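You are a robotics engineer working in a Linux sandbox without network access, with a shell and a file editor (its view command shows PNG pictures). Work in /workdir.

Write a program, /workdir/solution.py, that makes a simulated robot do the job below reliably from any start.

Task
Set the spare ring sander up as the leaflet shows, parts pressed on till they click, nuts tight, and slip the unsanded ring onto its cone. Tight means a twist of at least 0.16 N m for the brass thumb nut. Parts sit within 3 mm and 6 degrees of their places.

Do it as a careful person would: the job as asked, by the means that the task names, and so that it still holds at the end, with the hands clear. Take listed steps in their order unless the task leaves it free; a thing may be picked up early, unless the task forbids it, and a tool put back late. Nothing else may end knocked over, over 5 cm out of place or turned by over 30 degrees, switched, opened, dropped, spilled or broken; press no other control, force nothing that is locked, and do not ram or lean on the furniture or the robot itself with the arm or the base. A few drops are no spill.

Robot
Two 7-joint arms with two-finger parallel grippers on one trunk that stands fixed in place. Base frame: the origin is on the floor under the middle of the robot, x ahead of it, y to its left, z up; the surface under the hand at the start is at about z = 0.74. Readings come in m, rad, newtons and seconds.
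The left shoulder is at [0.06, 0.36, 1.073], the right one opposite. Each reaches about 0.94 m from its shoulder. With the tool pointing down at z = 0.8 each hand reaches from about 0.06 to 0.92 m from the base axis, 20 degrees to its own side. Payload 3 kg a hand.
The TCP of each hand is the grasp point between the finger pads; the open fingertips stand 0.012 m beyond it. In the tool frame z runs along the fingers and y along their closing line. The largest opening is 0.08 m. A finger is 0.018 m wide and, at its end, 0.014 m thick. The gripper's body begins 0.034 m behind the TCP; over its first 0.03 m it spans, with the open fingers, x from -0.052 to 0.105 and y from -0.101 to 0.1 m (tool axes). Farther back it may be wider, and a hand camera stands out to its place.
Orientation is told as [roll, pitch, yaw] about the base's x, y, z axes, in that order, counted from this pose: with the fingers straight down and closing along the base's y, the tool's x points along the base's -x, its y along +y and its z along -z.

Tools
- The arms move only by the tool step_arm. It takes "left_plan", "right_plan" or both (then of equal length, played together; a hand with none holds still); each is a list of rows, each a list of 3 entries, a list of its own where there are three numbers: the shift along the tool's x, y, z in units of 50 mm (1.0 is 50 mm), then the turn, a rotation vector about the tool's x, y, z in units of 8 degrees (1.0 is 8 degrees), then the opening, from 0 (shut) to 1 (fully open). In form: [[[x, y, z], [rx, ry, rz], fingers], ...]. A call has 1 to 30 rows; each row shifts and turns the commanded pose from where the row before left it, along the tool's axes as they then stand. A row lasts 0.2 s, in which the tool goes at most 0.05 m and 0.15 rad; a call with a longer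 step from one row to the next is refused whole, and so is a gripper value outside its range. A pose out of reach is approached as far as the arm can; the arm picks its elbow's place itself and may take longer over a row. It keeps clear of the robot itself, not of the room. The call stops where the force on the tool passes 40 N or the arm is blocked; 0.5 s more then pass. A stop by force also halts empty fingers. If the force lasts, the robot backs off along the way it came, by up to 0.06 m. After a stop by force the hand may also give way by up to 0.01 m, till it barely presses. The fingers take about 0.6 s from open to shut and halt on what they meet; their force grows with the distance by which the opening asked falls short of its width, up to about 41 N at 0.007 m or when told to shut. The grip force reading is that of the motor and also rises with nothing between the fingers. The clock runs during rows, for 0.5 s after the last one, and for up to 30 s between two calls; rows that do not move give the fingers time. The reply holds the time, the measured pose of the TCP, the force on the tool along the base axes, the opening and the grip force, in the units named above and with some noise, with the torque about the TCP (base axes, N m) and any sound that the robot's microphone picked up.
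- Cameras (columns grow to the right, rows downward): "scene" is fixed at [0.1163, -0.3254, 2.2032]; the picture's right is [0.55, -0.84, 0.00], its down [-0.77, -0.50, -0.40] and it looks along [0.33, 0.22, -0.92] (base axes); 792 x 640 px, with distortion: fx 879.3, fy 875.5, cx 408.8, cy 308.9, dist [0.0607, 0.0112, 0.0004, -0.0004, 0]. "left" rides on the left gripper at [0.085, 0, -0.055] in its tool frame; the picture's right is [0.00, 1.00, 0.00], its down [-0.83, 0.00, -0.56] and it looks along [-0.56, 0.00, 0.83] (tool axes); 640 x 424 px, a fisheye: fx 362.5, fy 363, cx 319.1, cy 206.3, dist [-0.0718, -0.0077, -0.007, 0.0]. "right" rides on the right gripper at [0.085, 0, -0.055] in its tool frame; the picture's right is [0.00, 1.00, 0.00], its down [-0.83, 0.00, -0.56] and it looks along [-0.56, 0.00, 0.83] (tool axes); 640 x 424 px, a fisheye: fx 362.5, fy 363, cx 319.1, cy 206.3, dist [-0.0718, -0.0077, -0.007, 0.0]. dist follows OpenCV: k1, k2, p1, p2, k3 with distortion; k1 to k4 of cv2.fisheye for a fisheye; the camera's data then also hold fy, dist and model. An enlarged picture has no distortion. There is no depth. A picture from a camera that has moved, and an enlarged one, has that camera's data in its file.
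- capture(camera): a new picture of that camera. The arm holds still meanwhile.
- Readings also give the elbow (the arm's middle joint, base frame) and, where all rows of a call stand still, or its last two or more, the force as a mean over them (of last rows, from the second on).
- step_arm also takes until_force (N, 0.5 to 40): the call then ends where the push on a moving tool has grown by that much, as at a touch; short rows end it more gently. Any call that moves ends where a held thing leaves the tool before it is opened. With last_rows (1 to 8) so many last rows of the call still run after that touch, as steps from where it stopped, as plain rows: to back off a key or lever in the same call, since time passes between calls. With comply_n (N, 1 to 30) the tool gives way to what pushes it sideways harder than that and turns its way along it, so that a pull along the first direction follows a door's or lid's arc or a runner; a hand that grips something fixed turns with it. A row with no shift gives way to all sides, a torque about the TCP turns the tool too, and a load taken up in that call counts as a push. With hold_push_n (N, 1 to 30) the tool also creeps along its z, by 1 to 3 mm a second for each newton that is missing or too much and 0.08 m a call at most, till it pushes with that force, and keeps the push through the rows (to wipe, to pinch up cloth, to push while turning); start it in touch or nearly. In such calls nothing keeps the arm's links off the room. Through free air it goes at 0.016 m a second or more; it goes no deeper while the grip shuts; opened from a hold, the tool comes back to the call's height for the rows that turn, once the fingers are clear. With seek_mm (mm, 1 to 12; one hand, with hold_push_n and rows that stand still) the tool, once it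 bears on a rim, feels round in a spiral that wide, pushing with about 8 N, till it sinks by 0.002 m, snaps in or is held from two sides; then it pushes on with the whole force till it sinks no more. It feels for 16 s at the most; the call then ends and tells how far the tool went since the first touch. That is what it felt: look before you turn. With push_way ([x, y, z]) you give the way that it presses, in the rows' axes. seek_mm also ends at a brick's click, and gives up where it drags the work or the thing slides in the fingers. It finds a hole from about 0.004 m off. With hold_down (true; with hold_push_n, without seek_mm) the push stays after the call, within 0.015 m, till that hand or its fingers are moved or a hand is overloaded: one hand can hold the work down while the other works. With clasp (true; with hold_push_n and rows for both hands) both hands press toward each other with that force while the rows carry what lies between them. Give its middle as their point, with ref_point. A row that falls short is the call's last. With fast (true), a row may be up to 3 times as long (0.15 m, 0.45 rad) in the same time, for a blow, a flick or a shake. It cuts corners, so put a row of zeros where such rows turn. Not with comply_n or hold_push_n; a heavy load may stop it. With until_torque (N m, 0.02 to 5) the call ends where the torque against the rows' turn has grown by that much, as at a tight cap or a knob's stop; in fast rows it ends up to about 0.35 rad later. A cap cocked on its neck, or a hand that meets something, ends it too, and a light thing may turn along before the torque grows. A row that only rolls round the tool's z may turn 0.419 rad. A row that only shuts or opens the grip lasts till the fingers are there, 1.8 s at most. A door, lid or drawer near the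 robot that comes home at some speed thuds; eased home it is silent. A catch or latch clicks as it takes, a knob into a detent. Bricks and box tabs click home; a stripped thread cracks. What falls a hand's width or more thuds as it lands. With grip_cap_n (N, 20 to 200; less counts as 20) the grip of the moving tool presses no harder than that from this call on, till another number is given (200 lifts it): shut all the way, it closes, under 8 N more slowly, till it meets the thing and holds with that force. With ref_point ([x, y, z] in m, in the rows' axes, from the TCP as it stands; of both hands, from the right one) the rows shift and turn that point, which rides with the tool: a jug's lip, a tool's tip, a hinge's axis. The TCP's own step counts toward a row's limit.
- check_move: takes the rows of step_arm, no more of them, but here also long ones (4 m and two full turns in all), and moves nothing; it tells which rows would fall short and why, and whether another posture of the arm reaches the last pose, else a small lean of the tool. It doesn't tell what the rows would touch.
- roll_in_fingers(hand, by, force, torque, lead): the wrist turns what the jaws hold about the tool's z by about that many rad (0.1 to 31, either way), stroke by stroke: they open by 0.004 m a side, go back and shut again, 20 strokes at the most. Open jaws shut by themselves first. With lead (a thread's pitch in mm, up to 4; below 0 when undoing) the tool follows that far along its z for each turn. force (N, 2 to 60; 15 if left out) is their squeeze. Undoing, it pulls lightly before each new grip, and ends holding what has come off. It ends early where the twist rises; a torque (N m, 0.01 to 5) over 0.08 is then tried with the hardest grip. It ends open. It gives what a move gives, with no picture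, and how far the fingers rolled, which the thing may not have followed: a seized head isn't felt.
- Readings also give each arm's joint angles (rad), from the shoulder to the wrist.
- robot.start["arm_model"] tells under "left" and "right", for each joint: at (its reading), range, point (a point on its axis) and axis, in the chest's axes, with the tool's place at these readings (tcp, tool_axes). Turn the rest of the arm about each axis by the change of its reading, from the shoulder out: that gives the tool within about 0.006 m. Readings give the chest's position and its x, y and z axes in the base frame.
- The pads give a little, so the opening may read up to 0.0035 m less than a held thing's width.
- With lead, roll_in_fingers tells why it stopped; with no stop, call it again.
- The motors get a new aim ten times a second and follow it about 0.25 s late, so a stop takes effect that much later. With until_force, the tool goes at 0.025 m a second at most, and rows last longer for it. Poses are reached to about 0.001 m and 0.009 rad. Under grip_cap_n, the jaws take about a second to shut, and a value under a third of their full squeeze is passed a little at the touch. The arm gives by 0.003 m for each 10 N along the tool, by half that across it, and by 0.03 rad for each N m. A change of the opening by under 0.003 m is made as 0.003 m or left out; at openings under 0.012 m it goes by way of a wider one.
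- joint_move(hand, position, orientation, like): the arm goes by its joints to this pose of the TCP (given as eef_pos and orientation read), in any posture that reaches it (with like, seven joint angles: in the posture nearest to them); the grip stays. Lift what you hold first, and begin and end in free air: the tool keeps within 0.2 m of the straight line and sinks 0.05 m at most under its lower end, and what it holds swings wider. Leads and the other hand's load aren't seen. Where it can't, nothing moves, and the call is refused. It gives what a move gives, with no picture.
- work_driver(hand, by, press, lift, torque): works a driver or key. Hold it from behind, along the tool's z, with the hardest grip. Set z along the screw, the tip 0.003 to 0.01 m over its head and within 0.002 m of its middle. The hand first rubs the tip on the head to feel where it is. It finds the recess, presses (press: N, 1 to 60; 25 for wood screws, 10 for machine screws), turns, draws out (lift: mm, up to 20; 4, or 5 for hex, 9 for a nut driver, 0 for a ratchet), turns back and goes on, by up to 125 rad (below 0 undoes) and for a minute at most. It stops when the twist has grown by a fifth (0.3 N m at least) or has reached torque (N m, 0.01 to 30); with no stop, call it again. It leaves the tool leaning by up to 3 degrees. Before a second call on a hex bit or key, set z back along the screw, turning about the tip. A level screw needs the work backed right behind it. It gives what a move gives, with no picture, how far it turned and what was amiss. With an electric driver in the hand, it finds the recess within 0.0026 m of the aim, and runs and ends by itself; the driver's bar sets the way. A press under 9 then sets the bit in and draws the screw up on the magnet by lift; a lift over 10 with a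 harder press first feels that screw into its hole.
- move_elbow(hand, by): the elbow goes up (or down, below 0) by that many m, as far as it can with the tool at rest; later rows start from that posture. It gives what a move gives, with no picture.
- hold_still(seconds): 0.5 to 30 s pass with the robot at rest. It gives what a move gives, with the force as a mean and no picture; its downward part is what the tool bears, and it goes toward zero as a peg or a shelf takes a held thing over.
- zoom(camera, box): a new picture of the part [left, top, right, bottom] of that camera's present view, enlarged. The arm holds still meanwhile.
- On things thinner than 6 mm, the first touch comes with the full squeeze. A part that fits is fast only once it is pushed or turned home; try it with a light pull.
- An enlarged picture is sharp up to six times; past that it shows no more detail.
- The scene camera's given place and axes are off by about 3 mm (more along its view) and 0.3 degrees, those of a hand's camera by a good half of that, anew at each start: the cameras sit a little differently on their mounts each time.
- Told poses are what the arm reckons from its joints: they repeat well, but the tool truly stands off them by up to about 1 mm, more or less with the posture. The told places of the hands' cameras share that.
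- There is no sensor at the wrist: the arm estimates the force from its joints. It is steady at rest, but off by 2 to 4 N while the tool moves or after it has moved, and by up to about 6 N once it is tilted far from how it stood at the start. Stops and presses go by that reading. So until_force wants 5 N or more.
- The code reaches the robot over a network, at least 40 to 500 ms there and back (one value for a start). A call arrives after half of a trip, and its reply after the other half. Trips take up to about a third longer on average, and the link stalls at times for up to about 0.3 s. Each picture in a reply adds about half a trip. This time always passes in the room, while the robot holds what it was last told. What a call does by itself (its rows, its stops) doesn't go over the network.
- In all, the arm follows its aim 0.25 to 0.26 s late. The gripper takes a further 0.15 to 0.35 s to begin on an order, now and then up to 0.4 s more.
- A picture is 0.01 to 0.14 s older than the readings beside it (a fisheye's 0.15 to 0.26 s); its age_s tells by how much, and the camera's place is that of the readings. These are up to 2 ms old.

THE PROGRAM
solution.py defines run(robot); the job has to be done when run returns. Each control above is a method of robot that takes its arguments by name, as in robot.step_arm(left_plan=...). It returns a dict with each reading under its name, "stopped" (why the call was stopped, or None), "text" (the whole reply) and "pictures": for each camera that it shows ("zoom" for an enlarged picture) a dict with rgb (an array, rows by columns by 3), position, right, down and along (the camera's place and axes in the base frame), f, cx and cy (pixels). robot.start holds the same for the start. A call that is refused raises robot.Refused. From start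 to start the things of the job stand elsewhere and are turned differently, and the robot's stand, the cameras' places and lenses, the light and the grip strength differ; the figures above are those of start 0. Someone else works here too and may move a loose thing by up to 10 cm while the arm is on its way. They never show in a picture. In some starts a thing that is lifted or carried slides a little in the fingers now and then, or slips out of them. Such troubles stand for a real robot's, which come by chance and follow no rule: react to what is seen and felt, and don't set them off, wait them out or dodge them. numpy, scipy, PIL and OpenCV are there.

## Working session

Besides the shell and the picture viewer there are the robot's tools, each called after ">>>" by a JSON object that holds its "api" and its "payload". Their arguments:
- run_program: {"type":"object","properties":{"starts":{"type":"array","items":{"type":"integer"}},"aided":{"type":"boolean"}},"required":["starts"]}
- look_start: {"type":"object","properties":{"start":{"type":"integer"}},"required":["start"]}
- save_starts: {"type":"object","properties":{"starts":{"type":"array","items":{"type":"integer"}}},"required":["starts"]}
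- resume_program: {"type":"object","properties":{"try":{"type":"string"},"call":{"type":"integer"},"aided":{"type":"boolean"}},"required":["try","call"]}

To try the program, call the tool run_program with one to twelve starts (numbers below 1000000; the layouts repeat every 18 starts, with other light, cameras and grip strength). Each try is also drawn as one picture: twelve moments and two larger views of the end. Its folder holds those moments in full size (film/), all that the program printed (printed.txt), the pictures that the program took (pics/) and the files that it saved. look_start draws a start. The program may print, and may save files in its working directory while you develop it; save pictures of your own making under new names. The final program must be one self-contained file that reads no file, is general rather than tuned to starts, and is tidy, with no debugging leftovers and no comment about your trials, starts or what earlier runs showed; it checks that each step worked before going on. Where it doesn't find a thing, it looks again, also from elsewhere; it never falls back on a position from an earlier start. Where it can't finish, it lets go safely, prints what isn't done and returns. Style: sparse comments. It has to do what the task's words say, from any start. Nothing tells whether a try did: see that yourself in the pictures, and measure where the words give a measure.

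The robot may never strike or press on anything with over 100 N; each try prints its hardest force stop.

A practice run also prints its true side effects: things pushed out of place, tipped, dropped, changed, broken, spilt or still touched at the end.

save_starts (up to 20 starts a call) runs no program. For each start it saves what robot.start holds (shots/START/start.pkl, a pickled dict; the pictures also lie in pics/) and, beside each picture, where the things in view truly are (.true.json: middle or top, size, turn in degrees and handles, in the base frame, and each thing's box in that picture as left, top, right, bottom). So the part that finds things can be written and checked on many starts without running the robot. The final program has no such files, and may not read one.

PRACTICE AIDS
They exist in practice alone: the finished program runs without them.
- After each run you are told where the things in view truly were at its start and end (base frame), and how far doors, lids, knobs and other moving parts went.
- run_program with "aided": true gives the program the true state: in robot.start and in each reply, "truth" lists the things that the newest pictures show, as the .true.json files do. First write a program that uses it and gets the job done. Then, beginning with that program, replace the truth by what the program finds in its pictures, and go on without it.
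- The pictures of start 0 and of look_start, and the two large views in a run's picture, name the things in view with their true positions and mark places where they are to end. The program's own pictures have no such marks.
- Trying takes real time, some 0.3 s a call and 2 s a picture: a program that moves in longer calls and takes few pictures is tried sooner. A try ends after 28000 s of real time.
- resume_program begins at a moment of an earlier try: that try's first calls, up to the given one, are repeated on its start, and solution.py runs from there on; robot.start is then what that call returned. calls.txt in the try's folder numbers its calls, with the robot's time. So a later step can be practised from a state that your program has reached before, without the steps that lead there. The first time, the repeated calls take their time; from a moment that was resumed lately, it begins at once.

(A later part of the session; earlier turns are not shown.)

View /tmp/m.png

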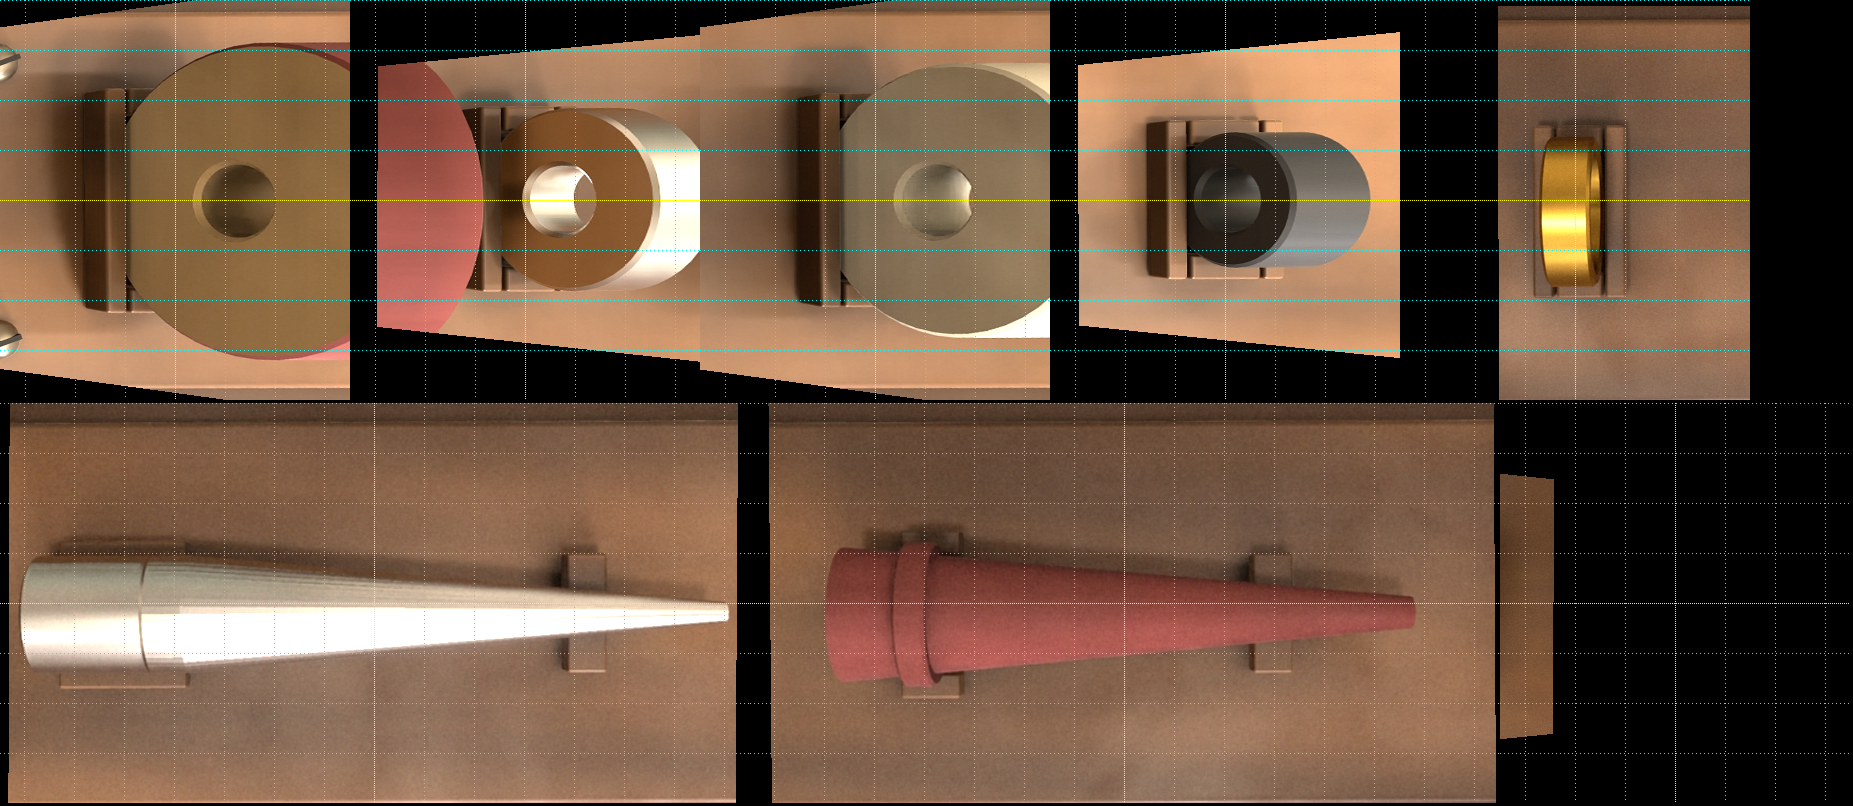

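```bash
cd /workdir; ls; ls src dev runs; wc -l src/*; cat src/a_core.py src/b_models.py
```

```text
dev
pics
runs
shots
solution.py
src
start0
dev:
e1.py
e2.py
e3.py
e4.py
e5.py
e6.py
e7.py
e8.py
lib0.py
meas.py
mont.py
pp.sh
sol.py
t1.py
t10.py
t11.py
t2.py
t3.py
t4.py
t5.py
t6.py
t7.py
t8.py
t9.py
tool.py

runs:
002_start15
003_start0
004_start0
005_start0
006_start0
007_start15
007_start5
007_start7
008_start11
008_start5
008_start7
009_start11
009_start5
009_start7
010_start18
010_start19
010_start20
010_start21
010_start22
010_start23
010_start24
010_start25
010_start26
010_start27
010_start28
010_start29

src:
a_core.py
b_models.py
c_vision.py
d_arm.py
e_plan.py
z_dev.py
  198 src/a_core.py
  168 src/b_models.py
  211 src/c_vision.py
  160 src/d_arm.py
  239 src/e_plan.py
    4 src/z_dev.py
  980 total
"""Sets the spare ring sander up as its leaflet shows and slips the unsanded ring onto the cone."""
import cv2
import numpy as np
from scipy.spatial.transform import Rotation

MM = 0.001
DEG = np.pi / 180
X, Y, Z = np.eye(3)
DOWN = np.diag([-1.0, 1.0, -1.0])
RANDOM = np.random.default_rng(0)


# ---------------------------------------------------------------- poses

def turn(vector):
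    return Rotation.from_rotvec(np.array(vector, float)).as_matrix()


def turn_of(matrix):
    return Rotation.from_matrix(np.array(matrix[..., :3, :3])).as_rotvec()


def pose(point=(0, 0, 0), axes=np.eye(3)):
    point, axes = np.asarray(point, float), np.asarray(axes, float)
    out = np.zeros(np.broadcast_shapes(point.shape[:-1], axes.shape[:-2]) + (4, 4))
    out[..., :3, :3], out[..., :3, 3], out[..., 3, 3] = axes, point, 1
    return out


def shifted(frame, by):
    return pose(by) @ frame


def nudge(six):
    return pose(six[:3], turn(six[3:6]))


def apply(frame, points):
    return points @ np.swapaxes(frame[..., :3, :3], -1, -2) + frame[..., None, :3, 3]


def unit(vector):
    return vector / (np.linalg.norm(vector, axis=-1, keepdims=True) + 1e-12)


def swing(start, end):
    """The shortest rotation vector that takes one direction to another."""
    axis = np.cross(start, end)
    return unit(axis) * np.arctan2(np.linalg.norm(axis, axis=-1), (start * end).sum(-1))[..., None]


inverse = np.linalg.inv
length = np.linalg.norm


# ---------------------------------------------------------------- shapes

class Shape:
    """A profile of (radius, height) corners, anticlockwise, swept round a core rectangle; all in mm.

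    With no core it is a turned part. A corner's third number rounds it or, below 0, bevels it."""

    def __init__(self, corners, core=(0, 0), at=(0, 0, 0), axes=np.eye(3), seen=True):
        profile, self.sharp = [], []
        for k, (*corner, ease) in enumerate((*corner, 0)[:3] for corner in corners):
            back, on = (unit(np.subtract(corners[j][:2], corner)) for j in (k - 1, (k + 1) % len(corners)))
            for angle in np.linspace(0, np.pi / 2, 5 if ease > 0 else 2 if ease else 1):
                profile.append(corner + abs(ease) * (back * (1 - np.sin(angle)) + on * (1 - np.cos(angle))))
                self.sharp.append(ease <= 0)
        self.profile, self.core = np.array(profile) * MM, np.array(core) * MM
        self.frame, self.seen = pose(np.array(at) * MM, axes), seen
        self.inner = self.profile[:, 0] <= -self.core.min()
        radius, (low, high) = self.profile[:, 0].max(), np.sort(self.profile[:, 1])[[0, -1]]
        middle = apply(self.frame, np.array([[0, 0, (low + high) / 2]]))[0]
        half = np.abs(axes) @ np.r_[self.core + radius, (high - low) / 2]
        self.low, self.high = middle - half, middle + half

    def distance(self, points):
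        local = (points - self.frame[:3, 3]) @ self.frame[:3, :3]
        off = np.abs(local[..., :2]) - self.core
        radius = np.hypot(*np.moveaxis(np.maximum(off, 0), -1, 0)) + np.minimum(off.max(-1), 0)
        height = local[..., 2]
        nearest, inside = np.full(height.shape, np.inf), np.zeros(height.shape, bool)
        for k, (r, h) in enumerate(self.profile):
            if self.inner[k] and self.inner[k - 1]:
                continue
            dr, dh = self.profile[k - 1] - (r, h)
            a, b = radius - r, height - h
            along = np.clip((a * dr + b * dh) / (dr * dr + dh * dh), 0, 1)
            nearest = np.minimum(nearest, (a - along * dr) ** 2 + (b - along * dh) ** 2)
            if dh:
                inside ^= ((b >= 0) != (b >= dh)) & (a < b * dr / dh)
        return np.where(inside, -1, 1) * np.sqrt(nearest)

    def outline(self, radius, step):
        """Points of the core's rim and their outward normals, about `step` apart at that radius."""
        bases, normals = [], []
        corners = self.core * [(1, 1), (-1, 1), (-1, -1), (1, -1)]
        for k in range(4):
            count = int(np.ceil(max(radius, 0) * np.pi / 2 / step))
            angle = (k + (np.arange(count) + 0.5) / max(count, 1)) * np.pi / 2
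            side = corners[(k + 1) % 4] - corners[k]
            share = (np.arange(n := int(np.ceil(length(side) / step))) + 0.5) / max(n, 1)
            angle = np.r_[angle, np.full(n, (k + 1) * np.pi / 2)]
            bases.append(corners[k] + np.r_[np.zeros(count), share][:, None] * side)
            normals.append(np.c_[np.cos(angle), np.sin(angle)])
        return np.vstack(bases), np.vstack(normals)

    def skin(self, step):
        points = []
        for k in range(len(self.profile)):
            if not (self.inner[k] and self.inner[k - 1]):
                count = int(np.ceil(length(self.profile[k] - self.profile[k - 1]) / step))
                for radius, height in np.linspace(self.profile[k], self.profile[k - 1], count, endpoint=False):
                    if radius >= 0 and radius + self.core.max() > 0:
                        bases, normals = self.outline(radius, step)
                        points.append(np.c_[bases + radius * normals, np.full(len(bases), height)])
        return apply(self.frame, np.vstack(points))

    def edges(self, eye, step):
        """Points and tangents of the creases, and of the contours seen from `eye`."""
        eye = (eye - self.frame[:3, 3]) @ self.frame[:3, :3]

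        def facing(k, bases, normals):
            (r0, h0), (r1, h1) = self.profile[k - 1], self.profile[k % len(self.profile)]
            return (h1 - h0) * ((normals * (bases - eye[:2])).sum(1) + r0) - (r1 - r0) * (h0 - eye[2])

        found = []
        fine_bases, fine_normals = self.outline(0.02, 0.0012)
        for k in np.flatnonzero(~self.inner):
            (r0, h0), (r1, h1) = self.profile[k - 1], self.profile[k]
            bases, normals = self.outline(r1, step)
            keep = self.sharp[k] | (facing(k, bases, normals) * facing(k + 1, bases, normals) < 0)
            level = np.ones(keep.sum())
            found.append((np.c_[(bases + r1 * normals)[keep], h1 * level],
                          np.c_[normals[keep, ::-1] * (-1, 1), 0 * level]))
            if not self.inner[k - 1]:
                side = facing(k, fine_bases, fine_normals)
                for i in np.flatnonzero(side * np.roll(side, 1) < 0):
                    share = side[i] / (side[i] - side[i - 1])
                    normal = unit(fine_normals[i] + share * (fine_normals[i - 1] - fine_normals[i]))
                    found.append(line(np.r_[fine_bases[i] + r0 * normal, h0],
                                      np.r_[fine_bases[i] + r1 * normal, h1], step))
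        points, tangents = (np.vstack(each) for each in zip(*found))
        return apply(self.frame, points), tangents @ self.frame[:3, :3].T


class Lines:
    """Edges, as chains of points in mm, of something whose body is not modelled."""
    seen, low, high = True, np.full(3, np.inf), np.full(3, -np.inf)

    def __init__(self, *chains):
        self.chains = [np.array(chain, float) * MM for chain in chains]

    def skin(self, step):
        return np.zeros((0, 3))

    def edges(self, eye, step):
        found = [line(*ends, step) for chain in self.chains for ends in zip(chain, chain[1:])]
        return tuple(np.vstack(each) for each in zip(*found))


def line(start, end, step):
    count = max(1, round(length(end - start) / step))
    share = (np.arange(count)[:, None] + 0.5) / count
    return start + share * (end - start), np.tile(unit(end - start), (count, 1))


def block(one, other, corner=0.0, top=0.0, bottom=0.0, **more):
    x, y, z = np.abs(np.subtract(one, other)) / 2
    return Shape([(-x - y, -z), (corner, -z, bottom), (corner, z, top), (-x - y, z)],
                 (x - corner, y - corner), np.add(one, other) / 2, **more)


def tube(radius, bore, width, bevel=0.6, bore_bevel=0.8):
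    half = width / 2
    return Shape([(bore, -half, -bore_bevel), (radius, -half, -bevel), (radius, half, -bevel), (bore, half, -bore_bevel)])


def circle(middle, radius):
    return [np.add(middle, (radius * np.cos(angle), radius * np.sin(angle), 0)) for angle in np.arange(21) * 18 * DEG]


def skin(shapes, step):
    return np.vstack([shape.skin(step) for shape in shapes])


def distance(shapes, frame, points, within=0.03):
    """Distance of points from shapes that stand at `frame`; beyond `within` it is not worked out."""
    local = (points.reshape(-1, 3) - frame[:3, 3]) @ frame[:3, :3]
    out = np.full(len(local), within)
    low, high = local.min(0, initial=np.inf) - within, local.max(0, initial=-np.inf) + within
    for shape in shapes:
        if (shape.low < high).all() and (shape.high > low).all():
            near = ((local > shape.low - within) & (local < shape.high + within)).all(1)
            if near.any():
                out[near] = np.minimum(out[near], shape.distance(local[near]))
    return out.reshape(points.shape[:-1])


# ---------------------------------------------------------------- the things

BOTH = (-1, 1)
ALONG_Y = turn(-X * np.pi / 2)
AXIS = dict(at=(0, 0, 88), axes=ALONG_Y)

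# The motor's frame lies on the bench under its middle; the long shaft points along +y.
STUDS = [Shape([(0, 162), (2.95, 162), (2.95, 216.4, -0.8), (0, 216.4)], at=(0, 36.4 * s, 0)) for s in BOTH]
TOP = [block((-25, -56.7, 140), (25, 56.7, 162), 1, 1),
       Shape([(0, 162), (3, 162), (3, 168.3, 0.8), (0, 168.3, 0.8)], (13.4, 20.3)),
       *(block((-2.85, 7.15 * s, 161), (2.85, 12.85 * s, 162.2)) for s in BOTH), *STUDS]
HUBS = Shape([(0, -94.7), (26.4, -94.7, 1.5), (26.4, 94.7, 1.5), (0, 94.7)], **AXIS)
SHAFT = [HUBS, Shape([(0, 94.7), (11, 94.7), (11, 111, -0.6), (5.9, 111), (5.9, 182, -2), (0, 182)], **AXIS)]
STUB = [HUBS, Shape([(0, -120.8), (8, -120.8, -1.25), (8, -94.7), (0, -94.7)], **AXIS)]
BRACKETS = [block((64.1 * s, 72.7 * t - 195, 0), corner, 0.5, 0.5) for s in BOTH for t in BOTH
            for corner in ((58.1 * s, 52 * t - 195, 8.3), (39.5 * s, 78.7 * t - 195, 8.3))]
CASING = [Shape([(0, -88), (27, -88), (46, -81), (58, -70), (65, -55), (65, 55), (58, 70), (46, 81), (27, 88), (0, 88)],
                seen=False, **AXIS),
          *(Shape([(0, -69), (9, -69), (9, 69), (0, 69)], at=(51 * s, 0, 88 + 51 * t), axes=ALONG_Y, seen=False)
            for s in BOTH for t in BOTH),
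          block((-55, -50, 0), (55, 50, 40), seen=False), block((-69, -26, 70), (-60, 26, 106), seen=False),
          block((-63.6, -58.2, 0), (63.6, 58.2, 8.4), 2, 2), block((55, -27, 62), (91.4, 27, 116), 3, 3)]
MOTOR = [*CASING, *TOP, *SHAFT, STUB[1], *BRACKETS]
RACK = [block((-212, -412, 0), (-138, 350, 8)), block((-203, -395, 0), (-147, 325, 14))]
# The wall, and the end of the bench where another job stands.
KEEP_OFF = [block((290, -900, 0), (400, 1200, 900)), block((-80, 555, 0), (90, 1200, 140)),
            block((80, 535, 0), (290, 1200, 275))]

# A leaflet's frame lies in the middle of its front foot.
LEAFLET = [block((54, -225, -40), (107, 225, 277), axes=turn(Y * 27 * DEG))]
LEAFLET_RIM = [Lines([(135, -210, 265), (0, -210, 0), (0, 210, 0), (135, 210, 265)])]

HAND = [block((-22, -102, -64), (22, 102, -34)), block((-32, -102, -107), (32, 102, -64)),
        block((-52, -16, -77), (-22, 16, -41)), block((22, -13, -80), (110, 13, -45)),
        block((-25, -88, -147), (25, 88, -110)), Shape([(0, -160), (44, -160), (44, -107), (0, -107)])]
PAD = [block((-9, 0, -5), (9, 14.5, 12))]
FINGER = [*PAD, block((-10.5, 10, -34), (10.5, 26, -20)),
          block((-10.5, 5.6, -22), (10.5, 19.6, -5), axes=turn(X * 31 * DEG))]


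def finger_frames(gap):
    return [pose(Y * gap / 2), pose(-Y * gap / 2, turn(Z * np.pi))]


def pad_lines(gap):
    chains = [[(8.78, 2, 10.4), (8.78, 13.8, 10.4)], [(8.78, 2, -4.83), (8.78, 9, -4.83)],
              [(8.78, 9.47, 9.9), (8.78, 9.47, -4.3)], [(8.78, 14.35, 9.7), (8.78, 14.35, -4.1)],
              [(-8.78, 2, -4.83), (-8.78, 6.5, -4.83)]]
    return [Lines(*((chain + Y * gap / MM / 2) * (1, s, 1) for chain in chains for s in BOTH))]


HAND_SKIN = np.r_[skin(HAND[:1], 11 * MM), skin(HAND[1:], 16 * MM)]
HAND_SKIN = HAND_SKIN[distance(HAND, np.eye(4), HAND_SKIN + Z * 0.5 * MM) > -0.1 * MM]
PAD_SKIN, FINGER_SKIN = skin(PAD, 4 * MM), skin(FINGER[1:], 8 * MM)
FINGER_ROOM = np.r_[np.full(len(PAD_SKIN), 1.2 * MM), np.full(len(FINGER_SKIN), 2.5 * MM)]
HAND_ROOM = np.r_[FINGER_ROOM, FINGER_ROOM, np.full(len(HAND_SKIN), 5 * MM)]
SPARE = 11 * MM
PAD_CORNERS = np.array([(9 * s * MM, 14 * t * MM, 12 * MM, 1) for s in BOTH for t in BOTH])
HAND_CORNERS = np.array([(x, y, shape.high[2], 1) for shape in HAND[:4]
                         for x in (shape.low[0], shape.high[0]) for y in (shape.low[1], shape.high[1])])


def hand_points(gap):
    return np.vstack([*(apply(frame, np.r_[PAD_SKIN, FINGER_SKIN]) for frame in finger_frames(gap)), HAND_SKIN])


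def hand_solids(hand, gap):
    return [(HAND, hand), *((FINGER, hand @ frame) for frame in finger_frames(gap))]


# Colours against the bench's wood: log brightness, log red/green, log blue/green; then their spreads.
BLACK = (-0.3, -0.2, 0.15), (0.35, 0.07, 0.09)
GREY = (0.5, -0.19, 0.12), (0.3, 0.06, 0.07)
STEEL = (0.7, -0.18, 0.12), (0.6, 0.09, 0.1)
WHITE = (0.88, -0.18, 0.1), (0.35, 0.07, 0.08)
RED = (-0.08, 0.33, 0.11), (0.5, 0.12, 0.12)
BRASS = (0.1, 0.0, -0.7), (0.9, 0.25, 0.3)
BLUE = (0.35, -0.38, 0.21), (0.4, 0.07, 0.08)
GREEN = (0.45, -0.28, 0.12), (0.45, 0.045, 0.06)

SPINS = [Z * angle * DEG for angle in range(0, 360, 15)]
HALF_TURNS = [Z * 0, Z * np.pi]
FLAT, ON_EDGE, ON_SIDE, UPSET = Z * 0, Y * np.pi / 2, X * np.pi / 2, X * np.pi


class Kind:
    """A sort of part. `holds` are (middle, closing axis, width) in mm, `twins` the turns that leave it alike,
    `rests` the turns in which it can lie, the handiest first; turned by `reverse` it fits as well."""

    def __init__(self, name, shapes, colour, holds, twins=SPINS, rests=(FLAT, ON_EDGE), reverse=None, squeeze=200):
        self.name, self.shapes, self.colour, self.reverse, self.squeeze = name, shapes, colour, reverse, squeeze
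        self.points = skin(shapes, 6 * MM)
        self.twins = pose(axes=turn(twins))
        self.round = twins is SPINS
        self.rests = [pose(-Z * (self.points @ axes[2]).min(), axes) for axes in turn(rests)]
        grips, self.widths, self.costs = [], [], []
        for middle, closing, width in holds:
            level = np.c_[np.cross(closing, np.roll(closing, 1)), closing, np.roll(closing, 1)]
            axes = turn(np.arange(0, 360, 5)[:, None] * DEG * closing) @ level
            for side in (0, 4, -4, 7.5, -7.5):
                for depth in (2, 6, 8.5, 10):
                    grips.append(pose((middle - axes @ (side, 0, depth)) * MM, axes))
                    self.widths += [width * MM] * len(axes)
                    self.costs += [0.3 * (side / 7.5) ** 2 + 0.3 * ((depth - 2) / 6.5) ** 4] * len(axes)
        self.grips, self.widths, self.costs = np.vstack(grips), np.array(self.widths), np.array(self.costs)


def disc(name, colour, radius, *sizes):
    return Kind(name, [tube(radius, *sizes)], colour, [((0, 0, 0), Y, 2 * radius)], reverse=UPSET)


CAPACITOR = Kind('capacitor', [block((-13, -20, -16), (13, 20, 16), 1.5, 1.5, 1.5)], BLACK,
                 [(middle, closing * s, width) for s in BOTH for middle, closing, width in (
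                     ((0, 0, 0), X, 26), ((0, 0, 7), X, 26), ((0, 0, 0), Z, 32), ((-5, 0, 0), Z, 32),
                     ((0, 0, 0), Y, 40), *(((6 * t, 0, 9 * u), Y, 40) for t in BOTH for u in BOTH))],
                 [FLAT], (FLAT, ON_EDGE, -ON_EDGE, ON_SIDE, -ON_SIDE, UPSET), reverse=Z * np.pi)
COVER = Kind('capacitor cover',
             [Shape([(9.8, -21), (12.3, -21), (12.3, 21, 7), (-60, 21), (-60, 18.5), (9.8, 18.5)], (11.1, 41.7)),
              Lines(*(circle((0, 36.5 * s, 21), 3.7) for s in BOTH))], GREY,
             [((0, 0, height), X * s, 46.8) for s in BOTH for height in (6, -8)] + [((0, 0, 0), Z * s, 42) for s in BOTH],
             HALF_TURNS, (FLAT, ON_EDGE, -ON_EDGE, UPSET))
NUT = Kind('thumb nut', [Shape([(3.25, -8), (5.3, -8), (5.3, -1.6), (11.2, -1.6, -0.5), (11.2, 8, -0.5), (3.25, 8, -0.8)])],
           BRASS, [((0, 0, 3), Y, 22.7)], rests=(FLAT, ON_EDGE, UPSET))
FLANGE = disc('flange', STEEL, 16.5, 6.2, 10)
DRUM = disc('emery drum', RED, 26.5, 6.25, 20)
FELT = disc('felt wheel', WHITE, 23.5, 6.25, 14)
COLLAR = disc('locking collar', BLACK, 13, 6.2, 14)
PAN = Kind('dust pan',
           [Shape([(-120, -18), (11, -18, 5), (11, 18, 0.8), (8.2, 18, 0.8), (8.2, -15.5, 3), (-120, -15.5)], (44, 59))],
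           BLUE, [(middle, closing * s, 2.8) for s in BOTH for t in BOTH
                  for middle, closing in (((53.6 * t, 0, 8), X), ((0, 68.6 * t, 8), Y))], HALF_TURNS, [FLAT])
TAPER = Kind('steel taper',
             [Shape([(8, -67.5, -0.5), (10.84, -67.5, -0.5), (10.84, -45), (10.84, -37.8, 2), (1.43, 67.5), (0, 67.5),
                     (0, -43), (8, -43)])], STEEL, [((0, 0, -47), Y, 21.7)], rests=[Y * 95 * DEG])
CONE = Kind('sandpaper cone',
            [Shape([(11.36, -55), (13, -55), (11.9, -42.4), (13.9, -42.4), (13.9, -37), (11.4, -37), (3.06, 55), (0, 55),
                    (0, 52), (1.6, 52)])], RED, [((0, 0, -42), Y, 27)], rests=[Y * 96.5 * DEG], squeeze=20)
CLAMP = disc('clamp ring', BRASS, 14, 11.34, 8.85, 0.55, 0.5)
RING = disc('unsanded ring', STEEL, 11, 9.57, 11.95, 0.32, 0.33)


class Seat:
    """Where a part goes, in the motor's frame and in mm: it enters along -`way` over the last `depth`.
    `site` is what it is aimed at, `pocket` its place in the rack, `fork` the opening that bears on its back."""

    def __init__(self, kind, middle, way, depth, site, pocket=None, clicks=False, fork=None, aside=(0, 0, 0)):
        self.kind, self.way, self.depth, self.site, self.clicks = kind, way, depth * MM, site, clicks
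        self.frame = pose(np.array(middle) * MM, turn(swing(Z, way)))
        self.pocket = pocket and pose(np.array((-175, *pocket)) * MM, self.frame[:3, :3])
        self.fork, self.aside = fork, np.array(aside) * MM


SEATS = [Seat(CAPACITOR, (0, 0, 178), Z, 6.3, TOP, clicks=True, fork=0),
         Seat(COVER, (0, 0, 183), Z, 54.5, TOP),
         Seat(NUT, (0, 36.4, 218), Z, 6.4, STUDS),
         Seat(NUT, (0, -36.4, 218), Z, 6.4, STUDS),
         Seat(FLANGE, (0, 116, 88), Y, 71, SHAFT, (245, 24.5), fork=16),
         Seat(DRUM, (0, 131, 88), Y, 61, SHAFT, (305, 34.5), fork=16),
         Seat(FELT, (0, 148, 88), Y, 41, SHAFT, (180, 31.5), fork=16),
         Seat(FLANGE, (0, 160, 88), Y, 27, SHAFT, (120, 24.5), fork=16),
         Seat(COLLAR, (0, 172.5, 88), Y, 16.5, SHAFT, (55, 21), clicks=True, fork=14),
         Seat(PAN, (0, -195, 18), Z, 8.3, BRACKETS, aside=(0, -16, 0)),
         Seat(TAPER, (0, -166, 88), -Y, 22.3, STUB, (-77, 20), clicks=True, fork=0),
         Seat(CONE, (0, -190, 88), -Y, 98.5, STUB, (-230, 21), clicks=True, fork=0),
         Seat(CLAMP, (0, -158, 88), -Y, 91.5, STUB, (-325, 22), clicks=True, fork=24),
         Seat(RING, (0, -177, 88), -Y, 74, STUB, (-380, 19), fork=20)]
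```

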